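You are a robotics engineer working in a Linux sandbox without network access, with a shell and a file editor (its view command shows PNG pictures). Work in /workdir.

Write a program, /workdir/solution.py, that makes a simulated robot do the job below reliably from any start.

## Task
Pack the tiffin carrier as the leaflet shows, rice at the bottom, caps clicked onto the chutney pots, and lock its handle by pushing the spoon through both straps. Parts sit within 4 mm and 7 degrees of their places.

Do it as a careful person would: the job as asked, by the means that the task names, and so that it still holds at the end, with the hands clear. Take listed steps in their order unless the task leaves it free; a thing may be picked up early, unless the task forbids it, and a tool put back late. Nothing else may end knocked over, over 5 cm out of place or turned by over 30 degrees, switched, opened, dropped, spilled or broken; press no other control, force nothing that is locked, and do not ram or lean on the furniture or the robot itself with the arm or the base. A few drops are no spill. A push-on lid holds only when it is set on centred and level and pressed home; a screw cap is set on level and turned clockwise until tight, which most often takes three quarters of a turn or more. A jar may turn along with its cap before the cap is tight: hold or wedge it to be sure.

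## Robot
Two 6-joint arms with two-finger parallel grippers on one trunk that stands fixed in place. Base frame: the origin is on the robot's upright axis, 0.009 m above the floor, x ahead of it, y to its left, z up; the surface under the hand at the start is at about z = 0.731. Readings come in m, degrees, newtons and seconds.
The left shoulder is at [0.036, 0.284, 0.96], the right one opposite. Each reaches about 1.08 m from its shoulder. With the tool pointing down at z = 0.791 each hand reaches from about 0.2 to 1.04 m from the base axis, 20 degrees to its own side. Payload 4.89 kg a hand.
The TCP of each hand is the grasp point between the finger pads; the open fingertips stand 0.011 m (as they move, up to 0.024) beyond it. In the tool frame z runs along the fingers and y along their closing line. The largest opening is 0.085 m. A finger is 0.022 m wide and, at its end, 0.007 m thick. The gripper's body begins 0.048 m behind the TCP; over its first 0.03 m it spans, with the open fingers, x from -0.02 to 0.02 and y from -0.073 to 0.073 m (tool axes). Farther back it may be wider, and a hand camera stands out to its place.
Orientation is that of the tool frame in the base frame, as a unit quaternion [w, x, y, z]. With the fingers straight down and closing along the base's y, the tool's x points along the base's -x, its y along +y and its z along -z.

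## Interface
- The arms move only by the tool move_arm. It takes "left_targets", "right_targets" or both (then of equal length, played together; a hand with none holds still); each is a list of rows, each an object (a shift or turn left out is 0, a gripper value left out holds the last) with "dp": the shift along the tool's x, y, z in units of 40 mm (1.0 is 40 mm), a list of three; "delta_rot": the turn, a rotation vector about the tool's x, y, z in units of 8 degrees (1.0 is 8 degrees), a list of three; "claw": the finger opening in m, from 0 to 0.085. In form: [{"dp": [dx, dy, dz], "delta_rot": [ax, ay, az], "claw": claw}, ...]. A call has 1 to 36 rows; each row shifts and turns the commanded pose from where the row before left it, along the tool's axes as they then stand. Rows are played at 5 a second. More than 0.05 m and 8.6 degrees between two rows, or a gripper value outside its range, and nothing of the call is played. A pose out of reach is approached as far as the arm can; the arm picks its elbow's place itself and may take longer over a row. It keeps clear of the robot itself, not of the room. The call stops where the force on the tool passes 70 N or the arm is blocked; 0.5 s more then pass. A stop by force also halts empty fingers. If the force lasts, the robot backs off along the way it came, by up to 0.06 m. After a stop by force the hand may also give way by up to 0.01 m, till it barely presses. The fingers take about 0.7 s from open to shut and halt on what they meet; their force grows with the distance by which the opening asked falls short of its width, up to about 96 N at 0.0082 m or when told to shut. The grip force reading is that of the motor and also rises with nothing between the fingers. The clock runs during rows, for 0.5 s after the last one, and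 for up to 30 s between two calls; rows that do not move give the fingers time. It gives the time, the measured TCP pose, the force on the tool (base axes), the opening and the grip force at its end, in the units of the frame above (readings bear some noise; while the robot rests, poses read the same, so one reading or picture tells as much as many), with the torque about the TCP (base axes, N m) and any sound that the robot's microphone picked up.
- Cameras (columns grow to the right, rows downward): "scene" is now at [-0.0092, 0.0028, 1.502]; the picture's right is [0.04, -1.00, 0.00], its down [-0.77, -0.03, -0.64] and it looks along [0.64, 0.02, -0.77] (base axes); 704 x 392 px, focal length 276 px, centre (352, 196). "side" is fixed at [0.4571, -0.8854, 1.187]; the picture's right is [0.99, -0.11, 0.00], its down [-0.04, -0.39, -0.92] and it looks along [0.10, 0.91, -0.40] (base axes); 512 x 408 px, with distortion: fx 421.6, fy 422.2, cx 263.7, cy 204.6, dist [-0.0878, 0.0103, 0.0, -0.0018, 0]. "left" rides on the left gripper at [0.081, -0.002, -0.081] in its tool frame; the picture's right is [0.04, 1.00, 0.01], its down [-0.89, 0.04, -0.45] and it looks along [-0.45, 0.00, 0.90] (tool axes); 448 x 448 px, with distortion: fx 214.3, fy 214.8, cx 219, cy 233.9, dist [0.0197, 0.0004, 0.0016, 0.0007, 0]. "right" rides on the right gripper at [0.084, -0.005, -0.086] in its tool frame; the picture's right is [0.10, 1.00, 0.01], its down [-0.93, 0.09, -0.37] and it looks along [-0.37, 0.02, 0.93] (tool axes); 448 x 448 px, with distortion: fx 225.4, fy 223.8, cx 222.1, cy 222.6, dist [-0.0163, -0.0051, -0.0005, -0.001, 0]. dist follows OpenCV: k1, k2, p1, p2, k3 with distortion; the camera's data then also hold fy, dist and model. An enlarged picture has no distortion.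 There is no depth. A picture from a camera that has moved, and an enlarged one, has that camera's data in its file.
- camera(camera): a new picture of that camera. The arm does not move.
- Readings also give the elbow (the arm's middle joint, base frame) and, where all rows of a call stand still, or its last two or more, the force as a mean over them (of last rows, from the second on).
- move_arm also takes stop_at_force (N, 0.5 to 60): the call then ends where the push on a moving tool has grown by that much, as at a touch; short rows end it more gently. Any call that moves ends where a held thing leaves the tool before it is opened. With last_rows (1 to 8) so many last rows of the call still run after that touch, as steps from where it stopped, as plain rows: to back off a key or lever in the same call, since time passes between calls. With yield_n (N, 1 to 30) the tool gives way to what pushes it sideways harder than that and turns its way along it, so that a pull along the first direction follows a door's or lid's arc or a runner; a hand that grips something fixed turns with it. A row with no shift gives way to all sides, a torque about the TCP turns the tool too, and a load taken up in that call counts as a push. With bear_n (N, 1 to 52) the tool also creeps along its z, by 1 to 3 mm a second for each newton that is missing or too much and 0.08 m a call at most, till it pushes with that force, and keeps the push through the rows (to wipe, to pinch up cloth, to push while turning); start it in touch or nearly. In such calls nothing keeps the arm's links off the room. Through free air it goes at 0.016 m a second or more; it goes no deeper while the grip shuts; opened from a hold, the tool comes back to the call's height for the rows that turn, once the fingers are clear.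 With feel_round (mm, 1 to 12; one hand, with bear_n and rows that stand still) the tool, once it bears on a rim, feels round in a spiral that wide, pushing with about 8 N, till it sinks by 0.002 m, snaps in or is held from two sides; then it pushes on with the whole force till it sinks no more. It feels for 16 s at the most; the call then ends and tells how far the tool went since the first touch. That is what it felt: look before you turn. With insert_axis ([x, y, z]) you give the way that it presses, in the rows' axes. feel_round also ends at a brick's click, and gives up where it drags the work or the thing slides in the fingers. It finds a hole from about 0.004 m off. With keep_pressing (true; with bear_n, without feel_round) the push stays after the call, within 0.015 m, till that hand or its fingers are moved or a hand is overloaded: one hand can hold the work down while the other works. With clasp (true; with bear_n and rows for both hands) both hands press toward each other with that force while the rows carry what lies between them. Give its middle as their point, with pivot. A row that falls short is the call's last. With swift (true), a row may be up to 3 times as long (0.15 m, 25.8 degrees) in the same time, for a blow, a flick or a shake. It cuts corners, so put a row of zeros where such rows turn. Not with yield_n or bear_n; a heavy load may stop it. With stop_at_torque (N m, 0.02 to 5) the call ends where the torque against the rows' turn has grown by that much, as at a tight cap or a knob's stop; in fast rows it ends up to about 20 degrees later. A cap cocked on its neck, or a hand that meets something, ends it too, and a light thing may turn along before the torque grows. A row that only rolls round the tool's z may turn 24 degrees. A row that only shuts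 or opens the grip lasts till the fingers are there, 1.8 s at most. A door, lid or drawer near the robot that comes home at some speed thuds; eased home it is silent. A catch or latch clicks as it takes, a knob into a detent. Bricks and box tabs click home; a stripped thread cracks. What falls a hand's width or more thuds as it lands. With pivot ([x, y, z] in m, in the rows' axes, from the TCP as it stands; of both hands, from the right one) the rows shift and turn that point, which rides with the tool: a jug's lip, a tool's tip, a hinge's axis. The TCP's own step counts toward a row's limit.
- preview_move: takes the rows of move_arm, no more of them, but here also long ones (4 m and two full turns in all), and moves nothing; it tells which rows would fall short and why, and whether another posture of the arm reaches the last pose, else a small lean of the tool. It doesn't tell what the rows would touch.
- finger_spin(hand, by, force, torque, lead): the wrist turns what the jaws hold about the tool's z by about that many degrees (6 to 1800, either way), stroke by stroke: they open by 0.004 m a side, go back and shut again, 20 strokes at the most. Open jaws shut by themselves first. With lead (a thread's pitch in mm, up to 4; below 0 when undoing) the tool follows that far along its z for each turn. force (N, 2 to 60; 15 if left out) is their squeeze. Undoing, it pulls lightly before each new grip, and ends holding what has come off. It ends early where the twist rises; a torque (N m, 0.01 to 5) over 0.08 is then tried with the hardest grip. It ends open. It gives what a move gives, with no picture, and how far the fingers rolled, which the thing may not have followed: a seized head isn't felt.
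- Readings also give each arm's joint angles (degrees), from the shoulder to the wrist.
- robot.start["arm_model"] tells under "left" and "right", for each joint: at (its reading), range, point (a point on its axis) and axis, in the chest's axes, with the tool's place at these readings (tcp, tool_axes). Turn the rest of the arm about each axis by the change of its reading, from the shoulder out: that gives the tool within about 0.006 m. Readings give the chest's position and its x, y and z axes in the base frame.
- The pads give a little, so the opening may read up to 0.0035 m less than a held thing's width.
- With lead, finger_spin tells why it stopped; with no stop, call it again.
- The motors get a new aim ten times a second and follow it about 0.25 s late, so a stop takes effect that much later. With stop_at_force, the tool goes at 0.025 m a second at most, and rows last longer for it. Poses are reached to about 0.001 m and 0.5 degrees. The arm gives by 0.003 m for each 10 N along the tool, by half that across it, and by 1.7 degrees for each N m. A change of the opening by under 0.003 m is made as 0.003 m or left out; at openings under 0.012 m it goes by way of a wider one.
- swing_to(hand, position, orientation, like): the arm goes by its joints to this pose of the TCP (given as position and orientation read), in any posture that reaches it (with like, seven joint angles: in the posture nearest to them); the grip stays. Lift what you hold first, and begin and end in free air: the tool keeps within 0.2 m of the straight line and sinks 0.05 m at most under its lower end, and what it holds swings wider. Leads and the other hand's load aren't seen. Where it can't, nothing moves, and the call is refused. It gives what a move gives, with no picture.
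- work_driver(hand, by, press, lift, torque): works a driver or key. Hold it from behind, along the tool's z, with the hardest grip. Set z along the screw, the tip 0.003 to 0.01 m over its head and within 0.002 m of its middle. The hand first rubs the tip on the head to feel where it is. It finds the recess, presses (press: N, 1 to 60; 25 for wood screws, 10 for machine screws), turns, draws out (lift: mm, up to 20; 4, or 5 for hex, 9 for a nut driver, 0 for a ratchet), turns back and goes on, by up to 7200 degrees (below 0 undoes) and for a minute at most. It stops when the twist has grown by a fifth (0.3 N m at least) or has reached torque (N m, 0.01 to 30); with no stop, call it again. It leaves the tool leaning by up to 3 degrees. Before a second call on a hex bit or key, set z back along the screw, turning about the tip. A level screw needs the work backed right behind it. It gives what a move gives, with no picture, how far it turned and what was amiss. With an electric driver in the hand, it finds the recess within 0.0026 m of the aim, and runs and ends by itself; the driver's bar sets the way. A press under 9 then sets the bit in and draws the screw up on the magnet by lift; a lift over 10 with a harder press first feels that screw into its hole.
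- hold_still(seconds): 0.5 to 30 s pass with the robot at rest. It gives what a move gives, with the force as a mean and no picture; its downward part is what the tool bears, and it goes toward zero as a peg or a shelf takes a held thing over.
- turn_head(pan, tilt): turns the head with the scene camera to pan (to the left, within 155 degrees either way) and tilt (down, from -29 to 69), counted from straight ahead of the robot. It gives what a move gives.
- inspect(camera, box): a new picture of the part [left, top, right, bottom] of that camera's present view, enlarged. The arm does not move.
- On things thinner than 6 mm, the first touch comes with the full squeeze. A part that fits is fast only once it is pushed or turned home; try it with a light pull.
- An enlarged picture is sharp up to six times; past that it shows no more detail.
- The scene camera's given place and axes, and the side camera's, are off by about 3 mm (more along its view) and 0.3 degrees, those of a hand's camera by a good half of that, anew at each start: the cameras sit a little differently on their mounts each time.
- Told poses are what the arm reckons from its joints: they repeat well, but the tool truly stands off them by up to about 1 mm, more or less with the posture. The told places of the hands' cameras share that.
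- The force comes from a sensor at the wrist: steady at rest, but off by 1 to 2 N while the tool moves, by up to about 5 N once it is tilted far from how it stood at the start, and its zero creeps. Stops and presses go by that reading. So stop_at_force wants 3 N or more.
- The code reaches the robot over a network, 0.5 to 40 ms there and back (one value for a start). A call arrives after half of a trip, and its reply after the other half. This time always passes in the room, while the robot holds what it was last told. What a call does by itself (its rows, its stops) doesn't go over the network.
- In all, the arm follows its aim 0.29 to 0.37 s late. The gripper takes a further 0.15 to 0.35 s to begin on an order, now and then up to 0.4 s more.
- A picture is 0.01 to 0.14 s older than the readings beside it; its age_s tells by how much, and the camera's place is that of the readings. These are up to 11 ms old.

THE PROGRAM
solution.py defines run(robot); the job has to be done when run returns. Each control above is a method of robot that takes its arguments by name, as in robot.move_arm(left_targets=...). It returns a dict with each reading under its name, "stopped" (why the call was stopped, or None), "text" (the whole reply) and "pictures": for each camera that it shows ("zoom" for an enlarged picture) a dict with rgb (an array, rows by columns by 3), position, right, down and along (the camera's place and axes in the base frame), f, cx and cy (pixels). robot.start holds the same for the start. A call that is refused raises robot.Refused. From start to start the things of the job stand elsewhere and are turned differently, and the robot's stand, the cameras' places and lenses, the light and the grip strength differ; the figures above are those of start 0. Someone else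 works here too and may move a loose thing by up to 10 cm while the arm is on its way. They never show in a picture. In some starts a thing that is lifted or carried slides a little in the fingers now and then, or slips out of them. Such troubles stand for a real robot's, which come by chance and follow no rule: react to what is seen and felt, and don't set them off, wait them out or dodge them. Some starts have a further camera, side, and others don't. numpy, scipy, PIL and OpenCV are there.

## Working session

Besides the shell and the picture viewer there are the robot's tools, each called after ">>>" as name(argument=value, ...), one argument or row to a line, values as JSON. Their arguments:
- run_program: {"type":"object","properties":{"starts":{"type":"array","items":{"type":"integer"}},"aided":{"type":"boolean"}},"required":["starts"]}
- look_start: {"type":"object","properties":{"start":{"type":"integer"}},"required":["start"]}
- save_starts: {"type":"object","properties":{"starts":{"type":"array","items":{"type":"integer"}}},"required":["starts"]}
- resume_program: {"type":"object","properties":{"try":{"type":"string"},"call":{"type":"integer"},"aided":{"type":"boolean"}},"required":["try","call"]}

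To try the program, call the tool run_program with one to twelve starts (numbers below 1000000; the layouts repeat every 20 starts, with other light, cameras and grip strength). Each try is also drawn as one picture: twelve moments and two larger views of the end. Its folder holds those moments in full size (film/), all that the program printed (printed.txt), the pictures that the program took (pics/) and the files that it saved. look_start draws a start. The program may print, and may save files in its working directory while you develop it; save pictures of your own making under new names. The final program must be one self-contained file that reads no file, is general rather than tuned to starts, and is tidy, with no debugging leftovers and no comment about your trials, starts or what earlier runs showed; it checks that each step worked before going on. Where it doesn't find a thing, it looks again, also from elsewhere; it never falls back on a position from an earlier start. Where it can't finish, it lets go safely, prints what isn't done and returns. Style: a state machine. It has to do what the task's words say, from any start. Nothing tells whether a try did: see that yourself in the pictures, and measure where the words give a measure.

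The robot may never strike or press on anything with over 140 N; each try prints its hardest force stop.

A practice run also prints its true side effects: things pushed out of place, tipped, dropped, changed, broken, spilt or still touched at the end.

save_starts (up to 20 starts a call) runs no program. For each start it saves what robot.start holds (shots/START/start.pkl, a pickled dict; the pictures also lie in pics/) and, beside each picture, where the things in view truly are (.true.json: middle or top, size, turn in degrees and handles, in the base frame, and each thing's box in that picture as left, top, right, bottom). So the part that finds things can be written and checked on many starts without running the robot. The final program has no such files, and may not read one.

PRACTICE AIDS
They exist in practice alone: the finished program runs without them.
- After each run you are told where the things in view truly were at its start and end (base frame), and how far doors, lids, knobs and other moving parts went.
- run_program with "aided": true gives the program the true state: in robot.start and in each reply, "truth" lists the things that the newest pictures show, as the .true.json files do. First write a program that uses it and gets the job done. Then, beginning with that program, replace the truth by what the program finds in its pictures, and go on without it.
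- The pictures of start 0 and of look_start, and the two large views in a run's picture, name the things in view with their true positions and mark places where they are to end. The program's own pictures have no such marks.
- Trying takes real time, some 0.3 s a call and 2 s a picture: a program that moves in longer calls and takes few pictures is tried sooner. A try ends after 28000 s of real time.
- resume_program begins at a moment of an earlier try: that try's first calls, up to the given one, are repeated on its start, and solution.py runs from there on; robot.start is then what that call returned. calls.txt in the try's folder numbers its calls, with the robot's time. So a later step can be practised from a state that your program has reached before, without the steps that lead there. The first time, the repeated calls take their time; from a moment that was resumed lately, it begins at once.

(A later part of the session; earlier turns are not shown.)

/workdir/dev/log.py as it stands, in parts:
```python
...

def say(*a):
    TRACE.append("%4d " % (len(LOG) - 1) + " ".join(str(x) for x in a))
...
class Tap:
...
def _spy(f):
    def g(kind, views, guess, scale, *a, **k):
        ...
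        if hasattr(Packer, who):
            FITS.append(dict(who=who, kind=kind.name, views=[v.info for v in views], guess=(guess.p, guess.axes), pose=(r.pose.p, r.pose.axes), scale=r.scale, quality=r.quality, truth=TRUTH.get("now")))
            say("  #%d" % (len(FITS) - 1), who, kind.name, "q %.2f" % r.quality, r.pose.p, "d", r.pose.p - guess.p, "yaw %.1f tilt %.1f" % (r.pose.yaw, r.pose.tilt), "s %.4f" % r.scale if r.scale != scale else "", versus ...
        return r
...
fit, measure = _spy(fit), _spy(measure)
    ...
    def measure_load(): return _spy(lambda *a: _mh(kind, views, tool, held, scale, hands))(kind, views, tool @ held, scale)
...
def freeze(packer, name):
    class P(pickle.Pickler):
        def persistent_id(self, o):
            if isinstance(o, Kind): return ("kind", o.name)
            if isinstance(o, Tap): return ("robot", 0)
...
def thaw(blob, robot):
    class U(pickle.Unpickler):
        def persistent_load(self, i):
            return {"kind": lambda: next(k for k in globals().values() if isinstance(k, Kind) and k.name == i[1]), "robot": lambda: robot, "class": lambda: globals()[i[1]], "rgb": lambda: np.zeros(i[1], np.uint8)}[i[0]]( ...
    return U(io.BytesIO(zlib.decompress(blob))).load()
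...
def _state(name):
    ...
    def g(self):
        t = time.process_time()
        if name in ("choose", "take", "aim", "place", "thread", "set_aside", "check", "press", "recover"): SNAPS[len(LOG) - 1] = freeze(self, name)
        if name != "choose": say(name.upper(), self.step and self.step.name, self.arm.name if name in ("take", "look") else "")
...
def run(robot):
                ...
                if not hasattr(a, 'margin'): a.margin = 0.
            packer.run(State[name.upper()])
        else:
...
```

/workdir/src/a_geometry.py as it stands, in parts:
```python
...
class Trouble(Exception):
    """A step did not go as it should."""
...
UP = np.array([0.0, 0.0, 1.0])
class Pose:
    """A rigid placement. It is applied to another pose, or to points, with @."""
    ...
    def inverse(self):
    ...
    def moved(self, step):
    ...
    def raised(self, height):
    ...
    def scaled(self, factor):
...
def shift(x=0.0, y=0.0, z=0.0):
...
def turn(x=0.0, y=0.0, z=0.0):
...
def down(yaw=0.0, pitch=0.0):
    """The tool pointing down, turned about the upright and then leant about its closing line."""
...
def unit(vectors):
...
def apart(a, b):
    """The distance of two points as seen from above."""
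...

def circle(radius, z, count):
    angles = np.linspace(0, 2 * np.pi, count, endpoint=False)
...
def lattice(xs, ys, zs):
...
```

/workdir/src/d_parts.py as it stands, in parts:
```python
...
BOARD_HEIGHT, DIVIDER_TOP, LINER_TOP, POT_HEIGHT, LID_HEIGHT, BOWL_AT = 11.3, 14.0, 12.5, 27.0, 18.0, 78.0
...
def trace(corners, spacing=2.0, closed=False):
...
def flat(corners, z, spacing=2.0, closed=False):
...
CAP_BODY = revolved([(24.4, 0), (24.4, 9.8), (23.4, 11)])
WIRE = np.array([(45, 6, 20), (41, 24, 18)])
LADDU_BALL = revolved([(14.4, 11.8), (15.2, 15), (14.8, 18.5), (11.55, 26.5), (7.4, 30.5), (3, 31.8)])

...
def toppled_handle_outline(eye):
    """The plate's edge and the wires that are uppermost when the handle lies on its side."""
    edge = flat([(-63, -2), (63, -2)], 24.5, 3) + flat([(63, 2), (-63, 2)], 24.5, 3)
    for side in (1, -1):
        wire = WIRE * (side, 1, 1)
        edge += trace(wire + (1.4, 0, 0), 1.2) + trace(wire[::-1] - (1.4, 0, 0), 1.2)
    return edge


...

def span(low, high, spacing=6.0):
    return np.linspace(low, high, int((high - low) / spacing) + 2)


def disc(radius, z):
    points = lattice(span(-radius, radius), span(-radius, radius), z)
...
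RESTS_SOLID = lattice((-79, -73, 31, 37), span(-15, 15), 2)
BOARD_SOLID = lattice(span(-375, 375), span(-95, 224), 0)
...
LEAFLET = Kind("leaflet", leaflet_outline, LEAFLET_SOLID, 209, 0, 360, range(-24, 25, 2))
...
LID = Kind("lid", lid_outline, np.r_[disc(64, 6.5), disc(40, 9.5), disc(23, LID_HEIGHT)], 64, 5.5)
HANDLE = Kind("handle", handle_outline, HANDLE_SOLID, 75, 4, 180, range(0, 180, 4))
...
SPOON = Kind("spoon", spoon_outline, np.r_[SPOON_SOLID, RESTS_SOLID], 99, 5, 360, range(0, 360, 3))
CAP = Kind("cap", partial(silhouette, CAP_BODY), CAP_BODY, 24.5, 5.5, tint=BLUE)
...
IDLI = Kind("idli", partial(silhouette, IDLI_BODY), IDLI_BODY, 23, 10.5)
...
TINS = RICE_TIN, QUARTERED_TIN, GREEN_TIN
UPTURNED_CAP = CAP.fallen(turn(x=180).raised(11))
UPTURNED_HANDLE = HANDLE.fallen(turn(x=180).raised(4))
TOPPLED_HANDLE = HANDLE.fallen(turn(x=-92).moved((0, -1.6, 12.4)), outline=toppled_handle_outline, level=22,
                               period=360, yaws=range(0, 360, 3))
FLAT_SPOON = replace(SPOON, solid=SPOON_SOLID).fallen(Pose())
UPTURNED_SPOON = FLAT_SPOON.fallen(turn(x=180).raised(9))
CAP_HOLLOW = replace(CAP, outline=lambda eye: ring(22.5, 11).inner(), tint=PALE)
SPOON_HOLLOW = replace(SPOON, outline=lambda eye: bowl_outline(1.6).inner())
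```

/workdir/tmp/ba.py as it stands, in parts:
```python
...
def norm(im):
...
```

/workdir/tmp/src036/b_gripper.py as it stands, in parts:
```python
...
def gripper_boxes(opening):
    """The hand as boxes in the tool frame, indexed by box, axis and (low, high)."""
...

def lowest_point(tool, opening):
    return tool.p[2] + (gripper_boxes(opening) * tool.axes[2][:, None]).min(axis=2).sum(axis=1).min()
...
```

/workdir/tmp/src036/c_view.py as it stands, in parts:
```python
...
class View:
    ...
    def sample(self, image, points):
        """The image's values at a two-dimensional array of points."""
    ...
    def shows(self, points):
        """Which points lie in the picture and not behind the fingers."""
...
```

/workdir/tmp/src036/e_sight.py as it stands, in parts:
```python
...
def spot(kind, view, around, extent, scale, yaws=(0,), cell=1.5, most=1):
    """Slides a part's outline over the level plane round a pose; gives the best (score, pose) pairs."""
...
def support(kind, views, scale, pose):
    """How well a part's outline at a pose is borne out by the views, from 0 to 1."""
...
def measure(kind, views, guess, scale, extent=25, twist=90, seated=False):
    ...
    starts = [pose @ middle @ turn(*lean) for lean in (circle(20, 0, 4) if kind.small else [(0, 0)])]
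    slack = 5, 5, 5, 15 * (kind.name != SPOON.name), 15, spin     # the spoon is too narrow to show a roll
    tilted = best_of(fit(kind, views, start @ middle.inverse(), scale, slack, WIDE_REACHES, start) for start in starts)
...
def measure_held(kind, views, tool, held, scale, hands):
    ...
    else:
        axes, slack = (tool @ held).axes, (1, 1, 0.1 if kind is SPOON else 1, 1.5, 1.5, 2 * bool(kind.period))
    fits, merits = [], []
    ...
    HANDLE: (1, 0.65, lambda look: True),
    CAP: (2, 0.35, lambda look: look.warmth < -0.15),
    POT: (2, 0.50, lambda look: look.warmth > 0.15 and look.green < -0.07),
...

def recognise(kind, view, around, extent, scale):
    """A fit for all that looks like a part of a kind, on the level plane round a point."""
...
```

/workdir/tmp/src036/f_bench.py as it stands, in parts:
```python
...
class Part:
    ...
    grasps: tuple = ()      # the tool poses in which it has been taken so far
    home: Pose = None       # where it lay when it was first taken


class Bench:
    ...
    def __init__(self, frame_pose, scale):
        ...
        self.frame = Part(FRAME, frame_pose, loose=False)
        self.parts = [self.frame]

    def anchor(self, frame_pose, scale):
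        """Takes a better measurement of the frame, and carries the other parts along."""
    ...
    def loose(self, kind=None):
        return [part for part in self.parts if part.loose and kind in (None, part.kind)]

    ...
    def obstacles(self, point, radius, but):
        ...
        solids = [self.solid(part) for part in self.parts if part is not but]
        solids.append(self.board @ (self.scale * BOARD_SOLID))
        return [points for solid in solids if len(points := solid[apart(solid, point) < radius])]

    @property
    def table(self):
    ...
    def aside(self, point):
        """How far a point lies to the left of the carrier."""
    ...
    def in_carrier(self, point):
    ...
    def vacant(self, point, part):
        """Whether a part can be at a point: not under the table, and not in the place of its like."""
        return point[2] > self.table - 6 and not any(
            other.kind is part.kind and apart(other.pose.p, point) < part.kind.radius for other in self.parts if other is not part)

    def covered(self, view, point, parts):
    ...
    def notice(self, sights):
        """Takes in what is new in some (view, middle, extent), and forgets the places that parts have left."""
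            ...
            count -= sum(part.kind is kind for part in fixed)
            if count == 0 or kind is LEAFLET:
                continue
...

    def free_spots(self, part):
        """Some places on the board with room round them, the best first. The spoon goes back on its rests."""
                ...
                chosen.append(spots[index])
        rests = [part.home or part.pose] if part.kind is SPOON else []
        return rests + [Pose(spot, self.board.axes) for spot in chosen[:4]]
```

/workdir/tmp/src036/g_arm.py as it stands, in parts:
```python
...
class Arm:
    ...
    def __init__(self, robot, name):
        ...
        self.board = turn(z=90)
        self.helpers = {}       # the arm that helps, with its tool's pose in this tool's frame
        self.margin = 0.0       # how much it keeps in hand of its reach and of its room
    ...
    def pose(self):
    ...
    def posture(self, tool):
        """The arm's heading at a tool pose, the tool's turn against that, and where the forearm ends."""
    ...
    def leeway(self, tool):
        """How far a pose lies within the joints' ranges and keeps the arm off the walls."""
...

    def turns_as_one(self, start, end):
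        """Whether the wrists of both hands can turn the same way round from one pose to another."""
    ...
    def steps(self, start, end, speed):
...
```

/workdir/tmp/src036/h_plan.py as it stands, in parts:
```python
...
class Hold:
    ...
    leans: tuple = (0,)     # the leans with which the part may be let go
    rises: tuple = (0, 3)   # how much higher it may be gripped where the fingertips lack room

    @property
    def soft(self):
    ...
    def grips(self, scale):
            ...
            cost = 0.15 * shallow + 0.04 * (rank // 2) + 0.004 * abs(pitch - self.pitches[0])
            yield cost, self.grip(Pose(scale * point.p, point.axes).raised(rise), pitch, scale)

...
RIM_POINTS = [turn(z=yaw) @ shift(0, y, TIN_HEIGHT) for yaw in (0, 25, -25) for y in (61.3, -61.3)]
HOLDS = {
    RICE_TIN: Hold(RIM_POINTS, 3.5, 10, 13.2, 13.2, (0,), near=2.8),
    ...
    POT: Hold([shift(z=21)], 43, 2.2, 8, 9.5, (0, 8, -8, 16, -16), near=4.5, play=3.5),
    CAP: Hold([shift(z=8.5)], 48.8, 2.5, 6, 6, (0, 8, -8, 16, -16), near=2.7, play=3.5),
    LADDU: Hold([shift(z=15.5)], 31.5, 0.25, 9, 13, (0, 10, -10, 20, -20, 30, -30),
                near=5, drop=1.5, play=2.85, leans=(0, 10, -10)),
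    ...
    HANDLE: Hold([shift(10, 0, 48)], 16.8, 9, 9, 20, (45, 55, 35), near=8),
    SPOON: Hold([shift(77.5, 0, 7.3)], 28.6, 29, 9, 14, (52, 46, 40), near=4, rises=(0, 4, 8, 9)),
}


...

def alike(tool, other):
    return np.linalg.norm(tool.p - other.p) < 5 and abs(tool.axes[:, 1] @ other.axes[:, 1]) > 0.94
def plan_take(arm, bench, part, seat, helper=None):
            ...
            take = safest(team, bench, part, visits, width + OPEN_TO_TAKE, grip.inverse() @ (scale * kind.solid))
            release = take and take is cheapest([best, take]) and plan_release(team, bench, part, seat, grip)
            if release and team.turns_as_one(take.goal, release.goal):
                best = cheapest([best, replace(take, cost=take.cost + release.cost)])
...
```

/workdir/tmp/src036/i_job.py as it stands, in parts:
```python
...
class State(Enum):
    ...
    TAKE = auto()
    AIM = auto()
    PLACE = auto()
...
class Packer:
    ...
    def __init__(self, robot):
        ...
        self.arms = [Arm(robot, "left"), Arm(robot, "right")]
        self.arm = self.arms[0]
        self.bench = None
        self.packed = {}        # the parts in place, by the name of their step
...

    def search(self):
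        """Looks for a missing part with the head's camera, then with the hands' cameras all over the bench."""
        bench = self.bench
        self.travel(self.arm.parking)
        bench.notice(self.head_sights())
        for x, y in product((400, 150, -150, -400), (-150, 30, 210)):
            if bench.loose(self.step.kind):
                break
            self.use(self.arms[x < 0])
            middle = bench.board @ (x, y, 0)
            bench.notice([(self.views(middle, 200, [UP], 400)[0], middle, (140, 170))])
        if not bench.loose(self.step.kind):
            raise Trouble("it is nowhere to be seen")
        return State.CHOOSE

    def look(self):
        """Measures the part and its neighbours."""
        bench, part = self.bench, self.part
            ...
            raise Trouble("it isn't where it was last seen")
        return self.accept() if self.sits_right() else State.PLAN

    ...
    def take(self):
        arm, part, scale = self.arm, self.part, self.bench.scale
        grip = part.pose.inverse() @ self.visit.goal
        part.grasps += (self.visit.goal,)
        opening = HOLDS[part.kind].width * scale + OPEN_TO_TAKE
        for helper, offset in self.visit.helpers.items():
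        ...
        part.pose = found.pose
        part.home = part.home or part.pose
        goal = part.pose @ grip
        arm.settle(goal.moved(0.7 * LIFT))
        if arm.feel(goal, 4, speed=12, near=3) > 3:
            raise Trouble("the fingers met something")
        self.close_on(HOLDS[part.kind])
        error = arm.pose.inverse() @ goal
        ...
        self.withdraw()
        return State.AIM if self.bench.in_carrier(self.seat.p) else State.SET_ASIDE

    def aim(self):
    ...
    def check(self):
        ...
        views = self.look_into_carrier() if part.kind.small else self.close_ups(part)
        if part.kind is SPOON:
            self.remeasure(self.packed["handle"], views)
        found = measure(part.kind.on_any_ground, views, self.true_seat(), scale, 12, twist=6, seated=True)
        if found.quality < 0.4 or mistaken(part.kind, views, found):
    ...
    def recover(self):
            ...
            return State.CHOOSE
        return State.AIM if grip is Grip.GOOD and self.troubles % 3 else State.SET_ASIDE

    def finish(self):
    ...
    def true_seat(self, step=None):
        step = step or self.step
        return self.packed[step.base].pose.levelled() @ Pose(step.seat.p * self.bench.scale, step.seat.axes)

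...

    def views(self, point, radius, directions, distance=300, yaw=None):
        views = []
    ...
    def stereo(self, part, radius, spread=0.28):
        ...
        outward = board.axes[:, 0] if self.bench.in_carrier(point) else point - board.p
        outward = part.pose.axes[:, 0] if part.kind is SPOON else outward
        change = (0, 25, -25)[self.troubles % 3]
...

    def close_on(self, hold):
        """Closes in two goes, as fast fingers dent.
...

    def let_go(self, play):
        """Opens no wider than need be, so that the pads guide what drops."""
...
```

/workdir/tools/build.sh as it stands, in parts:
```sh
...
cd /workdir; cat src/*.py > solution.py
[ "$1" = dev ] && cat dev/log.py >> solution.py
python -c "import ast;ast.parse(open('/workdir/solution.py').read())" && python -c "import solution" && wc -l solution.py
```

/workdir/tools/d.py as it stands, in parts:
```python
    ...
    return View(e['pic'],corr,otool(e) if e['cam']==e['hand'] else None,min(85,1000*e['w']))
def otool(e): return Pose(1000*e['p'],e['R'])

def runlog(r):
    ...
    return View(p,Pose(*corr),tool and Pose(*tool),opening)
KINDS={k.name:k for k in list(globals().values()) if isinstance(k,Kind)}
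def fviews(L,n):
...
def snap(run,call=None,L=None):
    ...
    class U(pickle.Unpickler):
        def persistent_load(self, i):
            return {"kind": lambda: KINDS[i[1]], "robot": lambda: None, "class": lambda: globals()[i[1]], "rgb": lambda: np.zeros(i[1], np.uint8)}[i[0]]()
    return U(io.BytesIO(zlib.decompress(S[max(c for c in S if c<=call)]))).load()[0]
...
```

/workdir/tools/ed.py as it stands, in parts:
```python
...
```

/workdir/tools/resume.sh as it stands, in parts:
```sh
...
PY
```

View /workdir/tmp/a.png

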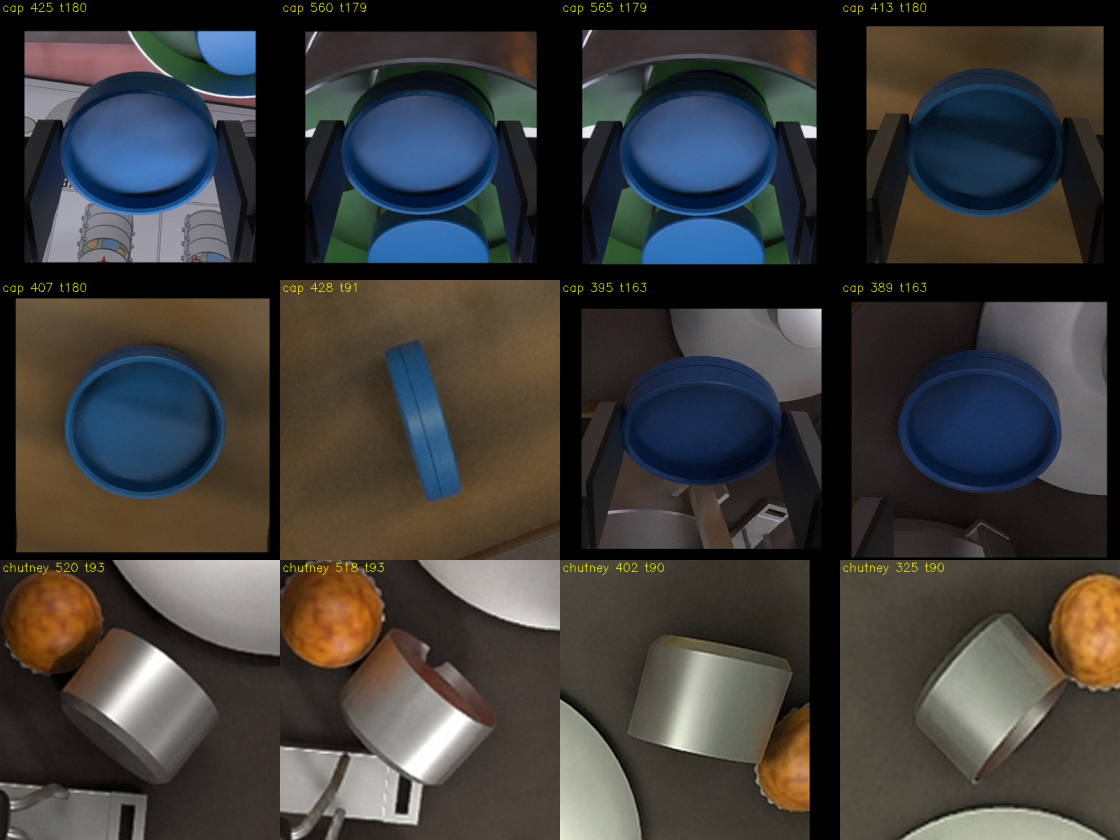

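```bash
cd /workdir && python - <<'E'
import sys; sys.path.insert(0,'tools')
from ed import *
sub('tools/d.py',"KINDS={k.name:k for k in list(globals().values()) if isinstance(k,Kind)}","KINDS={k.name:k for k in list(globals().values())[::-1] if isinstance(k,Kind)}|{n:k for n,k in list(globals().items()) if isinstance(k,Kind)}")
sub('dev/log.py','''def say(*a):''','''KINDS = {k.name: k for k in list(globals().values())[::-1] if isinstance(k, Kind)} | {n: k for n, k in list(globals().items()) if isinstance(k, Kind)}
def kname(k): return [n for n, o in KINDS.items() if o.lie is k.lie][0] if k.lie else k.name


def say(*a):''','kind=kind.name, views','kind=kname(kind), views','who, kind.name, "q','who, kname(kind), "q','return ("kind", o.name)','return ("kind", kname(o))','next(k for k in globals().values() if isinstance(k, Kind) and k.name == i[1])','KINDS[i[1]]')
E
cat > tmp/z5.py <<'E'
import sys; sys.path.insert(0,'/workdir/tools')
from d import *
ims=[]
for run,a,b in (('035_start101',531,590),('035_start103',797,860),('035_start107',752,810)):
    L=runlog(run); P=snap(run,a,L); s=P.bench.scale; best=[]
    for i in range(a,min(b,len(L[0]))):
        cam=L[0][i][1].get('camera')
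        if L[0][i][0]!='inspect' or cam=='scene': continue
        c=[a for a in P.arms if a.name==cam][0].camera.correction
        t=[t for t in L[0][i][2]['truth'] if 'handle' in t['name']]
        if not t: continue
        t=t[0]; v=lview(L[0],(i,(c.p,c.axes),None,None))
        at=np.r_[1000*np.array(t['centre'][:2]),P.bench.board.p[2]]
        if not v.shows(at+circle(80,20,8)).all(): continue
        r=spot(TOPPLED_HANDLE,v,Pose(at),(140,140),s,TOPPLED_HANDLE.yaws,2.5,6); 
        f=fit(TOPPLED_HANDLE,[v],r[0][1],s,(4,4,0,0,0,3)); print(run,i,t['tilt'],t['yaw'],[(round(a,2),int(apart(b.p,at)),round(b.yaw)) for a,b in r],round(f.quality,2), f.pose@TOPPLED_HANDLE.lie.scaled(s)@(0,0,500*t['size'][2])-1000*np.array(t['centre']))
        xs,ys=np.arange(-85,85,1/5),np.arange(60,-20,-1/5)
        G=np.stack(np.meshgrid(xs,ys),-1); z=20.7-G[...,1]*2/18
        im=np.ascontiguousarray(v.sample(v.rgb,f.pose@(s*np.dstack([G,z]))))
        for x in range(-80,81,10):
            for y in range(-10,60,10): cv2.circle(im,(int((x+85)*5),int((60-y)*5)),1 if x and y else 2,(0,255,0),-1)
        e=f.pose.inverse()@v.pose.p
        best.append((np.linalg.norm(e),i,label(im,str(e.round()))))
    ims+=[b[2] for b in sorted(best)[:1]]
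sheet(ims,1)
E
python tmp/z5.py
```

```text
035_start101 559 92 89.0 [(0.77, 25, -90), (0.65, 78, -87), (0.57, 32, -90), (0.57, 87, 93), (0.39, 43, 168), (0.38, 41, 21)] 0.43 [ 1.9  -3.64  0.36]
035_start103 806 92 -83.0 [(0.68, 27, 96), (0.63, 46, 93), (0.54, 38, -93), (0.47, 33, -87), (0.44, 83, -87), (0.38, 45, -87)] 0.59 [ 0.34 -2.17  1.76]
035_start107 753 92 -18.0 [(0.7, 83, 96), (0.62, 73, -84), (0.47, 116, -87), (0.45, 23, 168), (0.38, 81, 90), (0.36, 118, -153)] 0.16 [-89.95 -60.39   0.81]
035_start107 759 92 -18.0 [(0.77, 27, 162), (0.57, 72, -81), (0.54, 75, -81), (0.48, 70, -81), (0.4, 44, 57), (0.39, 92, -15)] 0.66 [ 3.56 -1.2   0.81]
035_start107 761 92 -18.0 [(0.77, 30, 162), (0.67, 72, -81), (0.63, 70, -81), (0.62, 38, -18), (0.59, 38, 162), (0.59, 46, 165)] 0.62 [ 3.37 -1.12  0.81]
035_start107 778 92 -18.0 [(0.75, 30, 162), (0.66, 72, -81), (0.62, 70, -81), (0.61, 38, -18), (0.59, 46, 162), (0.58, 38, 162)] 0.59 [ 3.43 -1.19  0.81]
035_start107 780 92 -18.0 [(0.74, 27, 162), (0.67, 77, -81), (0.66, 85, 99), (0.63, 34, 162), (0.57, 74, -81), (0.56, 75, -84)] 0.58 [-6.45  1.53  0.81]
```

View /workdir/tmp/a.png

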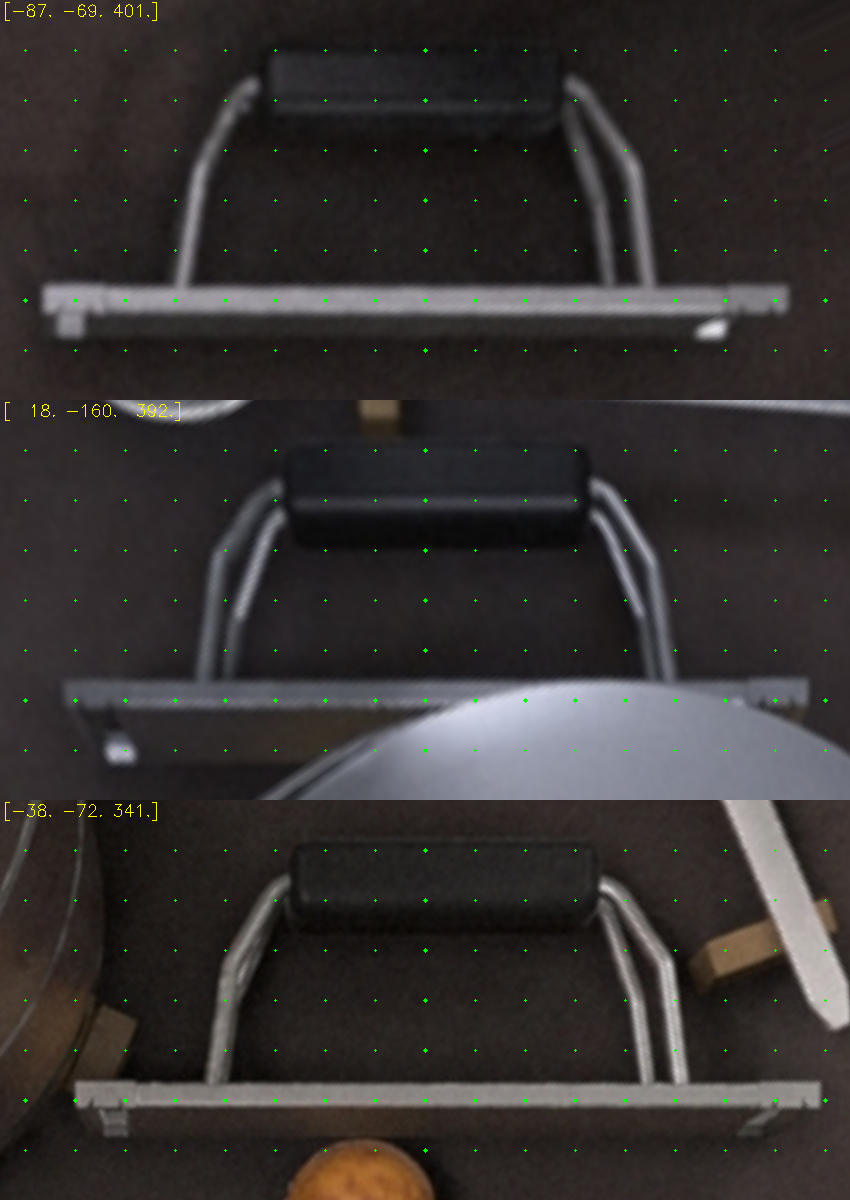

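```bash
cd /workdir && python - <<'E'
import sys; sys.path.insert(0,'tools')
from ed import *
sub('d_','''    edge = flat([(-63, -2), (63, -2)], 24.5, 3) + flat([(63, 2), (-63, 2)], 24.5, 3)
    for side in (1, -1):
        wire = WIRE * (side, 1, 1)
        edge += trace(wire + (1.4, 0, 0), 1.2) + trace(wire[::-1] - (1.4, 0, 0), 1.2)
    return edge
''','''    outline = flat([(-74, -2.4), (74, -2.4), (74, 2.4), (-74, 2.4)], 24.5, 3, closed=True)
    for side in (1, -1):
        wire = np.array([(46.2 * side, 4, 21), (43.5 * side, 26.5, 21), (35.5 * side, 40.5, 20)])
        outline += trace(wire + (1.6, 0, 0), 1.2) + trace(wire[::-1] - (1.6, 0, 0), 1.2)
    return outline
''','WIRE = np.array([(45, 6, 20), (41, 24, 18)])\n','')
sub('e_','15 * (kind.name != SPOON.name)','15 * (kind.proper is not SPOON)','0.1 if kind is SPOON else 1','0.1 if kind.proper is SPOON else 1',
'''    CAP: (2, 0.35''','''    TOPPLED_HANDLE: (1, 0.65, lambda look: True),
    CAP: (2, 0.35''',
'''def recognise(kind,''','''def as_it_lies(kind, views, pose, bench):
    """The kind of a part, or its fallen form: that shows by its height, or by whether its hollow side is up."""
    board, scale = bench.board.p[2], bench.scale
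    if kind.proper is CAP:
        return UPTURNED_CAP if support(CAP_HOLLOW, views, scale, pose) > 0.25 else CAP
    if kind in (HANDLE, UPTURNED_HANDLE):
        return UPTURNED_HANDLE if 35 < pose.p[2] - board < 70 else HANDLE
    if kind.proper is SPOON:
        off_its_rests = (pose @ (BOWL_AT, 0, 0))[2] < board + 6
        if (off_its_rests or bench.rests) and support(SPOON_HOLLOW, views, scale, pose) < 0.12:
            return UPTURNED_SPOON
        return FLAT_SPOON if off_its_rests else SPOON
    return kind


def recognise(kind,''')
sub('f_','''    home: Pose = None       # where it lay when it was first taken
''','','''        self.parts = [self.frame]
''','''        self.parts = [self.frame]
        self.rests = None       # where the spoon lay, once it has been taken
''','kind in (None, part.kind)]','kind in (None, part.kind.proper)]',
'''        solids.append(self.board @ (self.scale * BOARD_SOLID))
''','''        solids.append(self.board @ (self.scale * BOARD_SOLID))
        if self.rests:
            solids.append(self.rests @ (self.scale * RESTS_SOLID))
''',
'''        """Whether a part can be at a point: not under the table, and not in the place of its like."""
        return point[2] > self.table - 6 and not any(
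            other.kind is part.kind and apart(other.pose.p, point) < part.kind.radius for other in self.parts if other is not part)
''','''        """Whether a part can be at a point: not under the table, and not in the place of what looks like it."""
        likes = [other for other in self.parts if other is not part
                 and (other.kind.proper is part.kind.proper or (part.kind, other.kind) == (IDLI, LID))]
        return point[2] > self.table - 6 and all(apart(other.pose.p, point) > part.kind.radius for other in likes)
''',
'if count == 0 or kind is LEAFLET:','if count == 0 or kind is LEAFLET or kind.lie:',
'''    def free_spots(self, part):''','''    def notice_stray(self, kind, sight):
        """Takes in a missing part even where it lies within the outline of another."""
        for find in recognise(kind, *sight, self.scale):
            part = Part(kind, find.pose)
            if not self.loose(kind.proper) and self.vacant(part.pose.p, part):
                self.parts.append(part)

    def free_spots(self, part):''',
'[part.home or part.pose] if part.kind is SPOON else []','[self.rests] if part.kind is SPOON and self.rests else []')
sub('b_','''def lowest_point(''','''def gripper_points(opening):
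    return np.vstack([lattice(*(span(low, high, 12) for low, high in box)) for box in gripper_boxes(opening)])


def lowest_point(''')
sub('d_','''def span(low, high, spacing=6.0):
    return np.linspace(low, high, int((high - low) / spacing) + 2)


''','')
sub('a_','''def circle(''','''def span(low, high, spacing=6.0):
    return np.linspace(low, high, int((high - low) / spacing) + 2)


def circle(''')
sub('g_','''        self.helpers = {}       # the arm''','''        self.other = None
        self.helpers = {}       # the arm''',
'''    def turns_as_one(''','''    def strain(self, tool):
        """A cost that grows as the hand leans, above all sideways, where the wrist's axes fall into line."""
        across = turn(z=self.posture(tool)[0]).axes[:, 1]
        sideways = abs(tool.axes[:, 2] @ across)
        wound_up = tool.axes[:, 0] @ unit(np.cross(tool.axes[:, 2], across))
        if tool.axes[2, 2] > 0.2 or sideways > 0.82 or wound_up > 0.75 or self.leeway(tool) < 20:
            return np.inf
        return (1 + tool.axes[2, 2]) ** 2 + sideways ** 4 + 0.1 * wound_up

    def lowest(self, tool):
        """The height of the underside of hand and wrist."""
        forearm = self.shoulder + self.posture(tool)[2]
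        return min(lowest_point(tool, 10), (tool @ self.wrist)[2] - 70, forearm[2] - 70)

    def turns_as_one(''')
sub('h_','''    rises: tuple = (0, 3)   # how much higher it may be gripped where the fingertips lack room
''','''    rises: tuple = (0, 3)   # how much higher it may be gripped where the fingertips lack room
    dip: float = 0.0        # how far the fingertips feel on for the ground under a flat part
''','Pose(scale * point.p, point.axes).raised','point.scaled(scale).raised',
'''rises=(0, 4, 8, 9)),
}
''','''rises=(0, 4)),
    UPTURNED_CAP: Hold([shift(z=8.5)], 48.8, 2.5, 6, 6, (0, 8, -8), play=3.5),
    UPTURNED_HANDLE: Hold([shift(z=2)], 24.5, 6, 9, 9, (0,)),
    TOPPLED_HANDLE: Hold([shift(z=18) @ turn(z=yaw) for yaw in (0, 180)], 4.8, 9, 10, 10, (0,)),
    FLAT_SPOON: STEM_HOLD,
    UPTURNED_SPOON: STEM_HOLD,
}
''','''HOLDS = {''','''STEM_POINTS = [shift(x, 0, 4) @ turn(z=yaw) for x in (15, 0, -15, -30) for yaw in (0, 180)]
STEM_HOLD = Hold(STEM_POINTS, 8.5, 4, 0, 0, (0,), dip=8)
HOLDS = {''',
'''def alike(tool, other):''','''MEETING_TURNS = [turn(*lean) @ down(yaw) for angle in (25, 45, 70, 90) for lean in circle(angle, 0, 18)
                 for yaw in range(0, 360, 45)]


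def plan_hand_over(arm, bench, part, grip):
    """Where in mid-air the other hand can best take a fallen part from this one, by the grip that its seat needs."""
    kind, scale, other = part.kind.proper, bench.scale, arm.other
    upright, giver = grip.inverse() @ part.kind.lie.scaled(scale), [gripper_points(HOLDS[part.kind].width * scale + 5)]
    opening = HOLDS[kind].width * scale + OPEN_TO_TAKE
    offsets = [upright @ turn(z=yaw) @ next(HOLDS[kind].grips(scale))[1] for yaw in range(0, 360, kind.period or 15)]
    take = cheapest(Visit(risk(other, giver, [offset, offset @ shift(z=-30)], opening), offset, LIFT) for offset in offsets)
    if not take:
        return None
    place, visits = (arm.parking.p + other.parking.p) / 2 + (110, 0, 0), []
    for tool in (meeting.moved(place) for meeting in MEETING_TURNS):
        hands = {arm: tool, other: tool @ take.goal}.items()
        if all(hand.side * (pose @ hand.wrist - place)[1] > 60 for hand, pose in hands):
            rise = bench.safe_height + 30 - min(hand.lowest(pose) for hand, pose in hands)
            rise = max(rise, bench.safe_height + kind.radius * scale - place[2])
            visits.append(Visit(sum(hand.strain(pose) for hand, pose in hands), tool.raised(rise), LIFT, helpers={other: take.goal}))
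    return cheapest(visits)


def way_to_meeting(arm, tool):
    """The poses on the way to a steep lean: the hand first turns, then leans, then comes forward."""
    back = tool @ shift(z=-90)
    return [down(arm.yaw(tool)).moved(back.p), back]


def alike(tool, other):''',
'''            release = take and take is cheapest([best, take]) and plan_release(team, bench, part, seat, grip)
''','''            if not take or take is not cheapest([best, take]):
                continue
            release = plan_hand_over(arm, bench, part, grip) if kind.lie else plan_release(team, bench, part, seat, grip)
''')
sub('i_','''    AIM = auto()''','''    HAND_OVER = auto()
    AIM = auto()''','''        self.arm = self.arms[0]
''','''        self.arms[1].other, self.arms[0].other = self.arms
        self.arm = self.arms[0]
''','''        return self.accept() if self.sits_right() else State.PLAN''','''        part.kind = as_it_lies(part.kind, views, part.pose, bench)
        return self.accept() if self.sits_right() and not part.kind.lie else State.PLAN''',
'''        arm, part, scale = self.arm, self.part, self.bench.scale
        grip = part''','''        arm, part, hold, scale = self.arm, self.part, HOLDS[self.part.kind], self.bench.scale
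        grip = part''','opening = HOLDS[part.kind].width * scale + OPEN_TO_TAKE','opening = hold.width * scale + OPEN_TO_TAKE',
'''        part.home = part.home or part.pose
''','''        if part.kind is SPOON:
            self.bench.rests = self.bench.rests or part.pose
''','''arm.feel(goal, 4, speed=12, near=3) > 3:''','''arm.feel(goal.raised(-hold.dip), 4, speed=12, near=3 + hold.dip) > 3 + hold.dip:''',
'''        self.close_on(HOLDS[part.kind])''','''        self.close_on(arm, hold)''',
'''        return State.AIM if self.bench.in_carrier(self.seat.p) else State.SET_ASIDE
''','''        if part.kind.lie:
            return State.HAND_OVER
        return State.AIM if self.bench.in_carrier(self.seat.p) else State.SET_ASIDE

    def hand_over(self):
        """Passes a part that was picked up as it had fallen to the other hand, which takes it the right way up."""
        giver, taker, part, scale = self.arm, self.arm.other, self.part, self.bench.scale
        visit, hold = plan_hand_over(giver, self.bench, part, self.held.inverse()), HOLDS[part.kind.proper]
        if not visit:
            return State.SET_ASIDE
        grip = self.held.inverse() @ visit.helpers[taker]
        ways = {giver: way_to_meeting(giver, visit.goal), taker: way_to_meeting(taker, visit.goal @ self.held @ grip)}
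        giver.move(ways[giver][0], speed=100)
        self.way_out = ways[giver][::-1]
        giver.move(*ways[giver], visit.goal, speed=100, rest=2)
        self.measure_load()
        taker.move(ways[taker][0], opening=hold.width * scale + OPEN_TO_TAKE)
        try:
            goal = giver.pose @ self.held @ grip
            taker.move(*ways[taker], rest=2)
            taker.settle(goal @ shift(z=-35))
            if taker.feel(goal, 4, speed=12, near=3) > 3:
                raise Trouble("the other hand's fingers met something")
            self.close_on(taker, hold)
            held = taker.pose.inverse() @ giver.pose @ self.held @ part.kind.lie.scaled(scale)
            self.let_go(5)
            self.arm, self.held, part.kind, self.way_out = taker, held, part.kind.proper, ways[taker][::-1]
        finally:
            idle = self.arm.other
            idle.move(*ways[idle][::-1], speed=60)
            idle.travel(idle.parking)
        self.withdraw()
        self.measure_load()
        return State.AIM
''','''        return State.AIM if grip is Grip.GOOD and self.troubles % 3 else State.SET_ASIDE
''','''        if grip is Grip.GOOD and self.troubles % 3:
            return State.HAND_OVER if self.part.kind.lie else State.AIM
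        return State.SET_ASIDE
''','Pose(step.seat.p * self.bench.scale, step.seat.axes)','step.seat.scaled(self.bench.scale)',
'''part.pose.axes[:, 0] if part.kind is SPOON else outward''','''part.pose.axes[:, 0] if part.kind.proper is SPOON else outward''')
block('i_','    def close_on(','    def let_go(','''    def close_on(self, arm, hold):
        """Closes in two goes, as fast fingers dent.

        Jaws that are sent a millimetre past their first touch press hard, so soft food is felt for in small steps.
        """
        width = hold.width * self.bench.scale
        for tighter in 0.2 * self.part.slips + 0.35 * np.arange(10 if hold.soft else 1):
            opening = width - hold.squeeze - tighter
            if width > 12:
                arm.claw(max(opening + 3.2, width + 1.3 - tighter))
            arm.claw(opening)
            if arm.pinches() and arm.spans(width):
                return
        arm.claw(width + OPEN_TO_TAKE)
        raise Trouble("the fingers didn't get hold of it")

''')
block('i_','    def search(','    def look(','''    def search(self):
        """Looks for a missing part from afar, then from close by: all over the bench, and on top of other parts."""
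        bench, kind = self.bench, self.step.kind
        self.travel(self.arm.parking)
        bench.notice(self.head_sights())
        for sight in self.sweep(bench.board @ lattice((400, 150, -150, -400), (-150, 30, 210), 0), (140, 170)):
            bench.notice([sight])
            if kind is HANDLE:
                bench.notice_stray(TOPPLED_HANDLE, sight)
        tops = [part.pose.p + 10 * UP for part in bench.loose() if part.kind in (*TINS, LID) and kind is not IDLI]
        for sight in self.sweep([np.r_[bench.board.p[:2], self.true_seat().p[2] + 5], *tops], (70, 90)):
            bench.notice_stray(kind, sight)
        if not bench.loose(kind):
            raise Trouble("it is nowhere to be seen")
        return State.CHOOSE

''')
sub('i_','''    def views(self, point''','''    def sweep(self, places, extent):
        """Sights of one place after the other, as long as the part that is due is missing."""
        for place in places:
            if not self.bench.loose(self.step.kind):
                self.use(self.arms[bool(self.bench.aside(place) < 0)])
                yield self.views(place, extent[1] + 30, [UP], 400)[0], place, extent

    def views(self, point''')
sub('dev/log.py','''            packer.run(State''','''            packer.arms[1].other, packer.arms[0].other = packer.arms
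            if not hasattr(packer.bench, 'rests'): packer.bench.rests = next((p.home for p in packer.bench.parts + [packer.part] if p.kind is SPOON), None)
            packer.run(State''','"take", "aim", "place"','"take", "hand_over", "aim", "place"')
sub('tools/d.py','''    return P
_snap''','''    if hasattr(P,'arms'):
        P.arms[1].other,P.arms[0].other=P.arms
        if P.bench and not hasattr(P.bench,'rests'): P.bench.rests=next((p.home for p in P.bench.parts+[P.part] if p and p.kind is SPOON),None)
    return P
_snap''')
E
tools/build.sh dev; python tmp/z5.py; cat > tmp/z6.py <<'E'
import sys,time; sys.path.insert(0,'/workdir/tools')
from d import *
for run,name,after in (('035_start104','spoon',622),('035_start104','spoon',656),('032_start62','spoon',607),('035_start103','cap',397),('035_start106','cap',395),('035_start101','cap',380),('035_start102','handle',524)):
    L=runlog(run)
    for n,F in enumerate(L[1]):
        if F['who']=='look' and F['kind']==name and F['views'][0][0]>after and F['quality']>.45:
            kind,vs,g,p,s=fviews(L,n); P=snap(run,F['views'][0][0],L); k=as_it_lies(kind,vs,p,P.bench)
            if not k.lie: continue
            part=min(P.bench.loose(kind),key=lambda q:apart(q.pose.p,p.p)); part.kind,part.pose=k,p
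            print(run,F['views'][0][0],[n for n in KINDS if KINDS[n] is k],p.p-P.bench.board.p,round(p.tilt),[c for c in sorted(L[2]) if after-10<c<after+40])
            for a in P.arms:
                t=time.time(); v=plan_take(a,P.bench,part,P.true_seat())
                if not v: print('  ',a.name,None); continue
                h=plan_hand_over(a,P.bench,part,p.inverse()@v.goal); o=h.goal@h.helpers[a.other]
                print('  ',a.name,'%.2f'%v.cost,desc(v.goal),'| %.2f'%h.cost,h.goal.p.round(),h.goal.axes[:,2],round(a.yaw(h.goal)),o.axes[:,2],round(a.other.yaw(o)),'%.1fs'%(time.time()-t))
            break
E
python tmp/z6.py
```

```text
2176 solution.py
035_start101 559 92 89.0 [(0.9, 25, -93), (0.44, 77, -87), (0.41, 40, 90), (0.4, 87, 93), (0.37, 43, 15), (0.36, 22, 165)] 0.7 [ 1.39 -1.23  0.36]
035_start103 806 92 -83.0 [(0.64, 30, 93), (0.42, 37, -90), (0.4, 48, 93), (0.39, 87, -87), (0.34, 85, -165), (0.34, 37, -156)] 0.66 [ 0.64 -0.06  1.76]
035_start107 753 92 -18.0 [(0.46, 81, 99), (0.44, 77, -81), (0.43, 29, 162), (0.37, 91, -84), (0.37, 121, -153), (0.36, 143, -12)] 0.27 [-87.74 -58.46   0.81]
035_start107 759 92 -18.0 [(0.9, 28, 162), (0.51, 41, 162), (0.45, 72, -84), (0.39, 76, -81), (0.38, 92, -21), (0.36, 44, 57)] 0.64 [-0.43 -0.28  0.81]
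035_start107 761 92 -18.0 [(0.9, 28, 162), (0.52, 43, 162), (0.48, 70, -84), (0.43, 72, -81), (0.39, 47, 162), (0.39, 41, 54)] 0.7 [-1.04  0.02  0.81]
035_start107 778 92 -18.0 [(0.91, 28, 162), (0.52, 41, 162), (0.5, 70, -84), (0.47, 73, -81), (0.4, 44, 57), (0.39, 37, -93)] 0.75 [-1.45  0.08  0.81]
035_start107 780 92 -18.0 [(0.91, 28, 162), (0.55, 75, -84), (0.48, 46, 162), (0.46, 78, -81), (0.46, 84, 99), (0.45, 75, -81)] 0.68 [-0.66 -0.62  0.81]
035_start104 628 ['FLAT_SPOON'] [-213.65   25.57   -2.49] 1 [622, 626, 630, 638, 643, 649, 656, 660]
   left 0.09 [483.  14. 781.] yaw -93 pitch -1 roll -0 | -0.10 [ 532.   33. 1084.] [ 0.27 -0.32 -0.91] -45 [-0.34  0.3  -0.89] -46 0.1s
   right 0.06 [483.  14. 781.] yaw -93 pitch -1 roll -0 | -0.12 [ 532.   33. 1084.] [ 0.27  0.32 -0.91] 45 [-0.34 -0.3  -0.89] 46 0.1s
035_start104 658 ['FLAT_SPOON'] [-216.16   36.07   -3.84] 2 [649, 656, 660, 664]
   left 0.42 [492.  30. 783.] yaw -40 pitch -2 roll 0 | -0.10 [ 532.   33. 1084.] [ 0.27 -0.32 -0.91] -45 [-0.34  0.3  -0.89] -46 0.1s
   right 0.43 [492.  30. 783.] yaw -40 pitch -2 roll 0 | -0.12 [ 532.   33. 1084.] [ 0.27  0.32 -0.91] 45 [-0.34 -0.3  -0.89] 46 0.1s
032_start62 610 ['UPTURNED_SPOON'] [-168.16  -22.94   -4.94] 1 [605, 608, 612, 616, 620, 624, 628, 632, 636, 640, 644]
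   left 1.67 [465. -25. 773.] yaw 85 pitch -1 roll -0 | 0.92 [ 530.  -18. 1086.] [-0.61 -0.35 -0.71] 45 [ 0.74  0.66 -0.1 ] 31 0.5s
   right 1.44 [465. -25. 773.] yaw 85 pitch -1 roll -0 | 0.68 [ 530.  -18. 1064.] [-0.81  0.47 -0.34] -45 [ 0.62 -0.6  -0.5 ] -27 0.5s
035_start103 408 ['UPTURNED_CAP'] [ 170.68 -352.48  -12.29] 0 [394, 397, 402, 406, 410, 420, 425]
   left None
   right 2.40 [ 817. -322.  765.] yaw 0 pitch 8 roll 0 | 2.11 [ 531.    9. 1143.] [0.64 0.77 0.  ] 0 [-0.72 -0.69 -0.09] 4 1.0s
035_start106 402 ['UPTURNED_CAP'] [ 190.24 -258.74  -10.37] 0 [388, 399, 404, 414, 417, 422, 426, 430]
   left NoneTraceback (most recent call last):
  File "/workdir/tmp/z6.py", line 14, in <module>
    h=plan_hand_over(a,P.bench,part,p.inverse()@v.goal); o=h.goal@h.helpers[a.other]
                                                           ^^^^^^
AttributeError: 'NoneType' object has no attribute 'goal'
```

```bash
cd /workdir && python - <<'E'
import sys; sys.path.insert(0,'tools')
from ed import *
sub('e_','TOPPLED_HANDLE: (1, 0.65','TOPPLED_HANDLE: (1, 0.58')
block('h_','MEETING_TURNS = [','def way_to_meeting','''MEETING_TURNS = [turn(*lean) @ down(yaw) for angle in (25, 45, 70, 90) for lean in circle(angle, 0, 36)
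                 for yaw in range(0, 360, 30)]


def plan_hand_over(arm, bench, part, grip):
    """Where in mid-air the other hand can best take a fallen part from this one, by the grip that its seat needs."""
    kind, scale, other = part.kind.proper, bench.scale, arm.other
    upright, (_, proper_grip) = grip.inverse() @ part.kind.lie.scaled(scale), next(HOLDS[kind].grips(scale))
    giver, opening = gripper_points(HOLDS[part.kind].width * scale + 5), HOLDS[kind].width * scale + OPEN_TO_TAKE
    offsets = [upright @ turn(z=yaw) @ proper_grip for yaw in range(0, 360, kind.period or 15)]
    risks = {offset: risk(other, [giver], [offset, offset @ shift(z=-30)], opening) for offset in offsets}
    place, visits = (arm.parking.p + other.parking.p) / 2 + (110, 0, 0), []
    for offset, meeting in product(sorted(risks, key=risks.get)[:2], MEETING_TURNS):
        tool = meeting.moved(place)
        hands = (arm, tool), (other, tool @ offset)
        if all(hand.side * (pose @ hand.wrist - place)[1] > 60 for hand, pose in hands):
            lowest = min(place[2] - kind.radius * scale, *(hand.lowest(pose) - 30 for hand, pose in hands))
            cost = risks[offset] + sum(hand.strain(pose) for hand, pose in hands)
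            visits.append(Visit(cost, tool.raised(bench.safe_height - lowest), LIFT, helpers={other: offset}))
    return cheapest(visits)


''')
E
python tmp/z6.py | tail -14
```

```text
   left 1.52 [465. -25. 773.] yaw 85 pitch -1 roll -0 | 0.77 [ 530.  -18. 1079.] [-0.61 -0.35 -0.71] 30 [ 0.86  0.5  -0.12] 30 1.1s
   right 1.39 [465. -25. 773.] yaw 85 pitch -1 roll -0 | 0.63 [ 530.  -18. 1064.] [-0.81  0.47 -0.34] -30 [ 0.73 -0.42 -0.53] -30 1.1s
035_start103 408 ['UPTURNED_CAP'] [ 170.68 -352.48  -12.29] 0 [394, 397, 402, 406, 410, 420, 425]
   left None
   right 2.20 [ 814. -322.  764.] yaw 0 pitch -0 roll 0 | 2.18 [ 531.    9. 1143.] [0.77 0.64 0.  ] 0 [-0.77 -0.64  0.  ] -10 4.4s
035_start106 402 ['UPTURNED_CAP'] [ 190.24 -258.74  -10.37] 0 [388, 399, 404, 414, 417, 422, 426, 430]
   left None
   right 2.15 [ 900. -230.  772.] yaw 120 pitch 8 roll 0 | 1.88 [ 530.   27. 1152.] [0.77 0.64 0.  ] 30 [-0.77 -0.62 -0.14] -41 4.4s
035_start101 384 ['UPTURNED_CAP'] [  51.46 -105.74    8.11] 18 [378, 382, 386, 396, 399, 404, 412, 416]
   left None
   right None
035_start102 543 ['UPTURNED_HANDLE'] [-150.47  176.37   49.6 ] 0 [521, 524, 529, 534, 541, 545, 549, 559, 561]
   left 1.00 [481. 146. 813.] yaw -36 pitch -0 roll 0 | 0.92 [ 530.  -18. 1033.] [-0.72 -0.6  -0.34] 30 [ 0.77  0.49 -0.41] 43 1.4s
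   right 0.86 [481. 146. 813.] yaw 144 pitch -0 roll 0 | 0.74 [ 530.  -18. 1030.] [-0.81  0.47 -0.34] -30 [ 0.78 -0.45 -0.42] -30 1.4s
```

```bash
cd /workdir && python - <<'E'
import sys; sys.path.insert(0,'tools')
from ed import *
sub('h_','''    UPTURNED_CAP: Hold([shift(z=8.5)], 48.8, 2.5, 6, 6, (0, 8, -8), play=3.5),
''','''    UPTURNED_CAP: CAP_HOLD,
''','''    CAP: Hold([shift(z=8.5)], 48.8, 2.5, 6, 6, (0, 8, -8, 16, -16), near=2.7, play=3.5),
''','''    CAP: CAP_HOLD,
''','''HOLDS = {''','''CAP_HOLD = Hold([shift(z=8.5)], 48.8, 2.5, 6, 6, (0, 8, -8, 16, -16), near=2.7, play=3.5)
HOLDS = {''','cost = risks[offset] + sum(','cost = risks[offset] + 0.03 * sum(')
E
cat > tmp/only.py <<'E'

_ch = Packer.choose
_pr = Packer.run
def _run_some(self, state=State.SURVEY):
    k = self.part.kind.proper
    last = [s for s in STEPS if s.kind is k and s.name not in self.packed and s.base in self.packed][:1]
    STEPS[:] = [s for s in STEPS if s.name in self.packed] + last
    self.troubles = 6
    return _pr(self, state)
Packer.run = _run_some
E
python tmp/z6.py | tail -9 | cut -c1-150; python - <<'E'
import sys; sys.path.insert(0,'/workdir/tools')
from d import *
for r,a in (('035_start101',531),('035_start100',378),('035_start103',696),('035_start108',525)): print(r,[c for c in snap(r) if a-5<c<a+30])
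E
tools/resume.sh 035_start104:626 032_start62:608 035_start103:406 035_start102:529
```

```text
035_start106 402 ['UPTURNED_CAP'] [ 190.24 -258.74  -10.37] 0 [388, 399, 404, 414, 417, 422, 426, 430]
   left None
   right 0.09 [ 901. -232.  771.] yaw 120 pitch -0 roll 0 | 0.07 [ 530.   27. 1152.] [0.77 0.64 0.  ] 0 [-0.77 -0.64  0.  ] -10 1.2s
035_start101 384 ['UPTURNED_CAP'] [  51.46 -105.74    8.11] 18 [378, 382, 386, 396, 399, 404, 412, 416]
   left 1.07 [684. -86. 793.] yaw 121 pitch -6 roll 14 | 0.06 [ 530.    7. 1080.] [-0.77 -0.64 -0.  ] 30 [ 0.77  0.58 -0.27] -42 1.6s
   right 1.00 [685. -85. 793.] yaw 135 pitch -9 roll 16 | 0.06 [ 530.    7. 1080.] [-0.77  0.64 -0.  ] -30 [ 0.77 -0.58 -0.27] 42 1.6s
035_start102 543 ['UPTURNED_HANDLE'] [-150.47  176.37   49.6 ] 0 [521, 524, 529, 534, 541, 545, 549, 559, 561]
   left 0.12 [481. 146. 813.] yaw -36 pitch -0 roll 0 | 0.03 [ 530.  -18. 1033.] [-0.72 -0.6  -0.34] 30 [ 0.77  0.49 -0.41] 43 0.9s
   right 0.15 [481. 146. 813.] yaw 144 pitch -0 roll 0 | 0.03 [ 530.  -18. 1030.] [-0.81  0.47 -0.34] -30 [ 0.78 -0.45 -0.42] -30 0.9s
035_start101 [531, 536, 540]
035_start100 [375, 378, 383, 387]
035_start103 [696, 702]
035_start108 [522, 525, 530, 534]
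2176 solution.py
035_start104:626 1058.5
032_start62:608 1079.5
035_start103:406 755.4
035_start102:529 955.0
```

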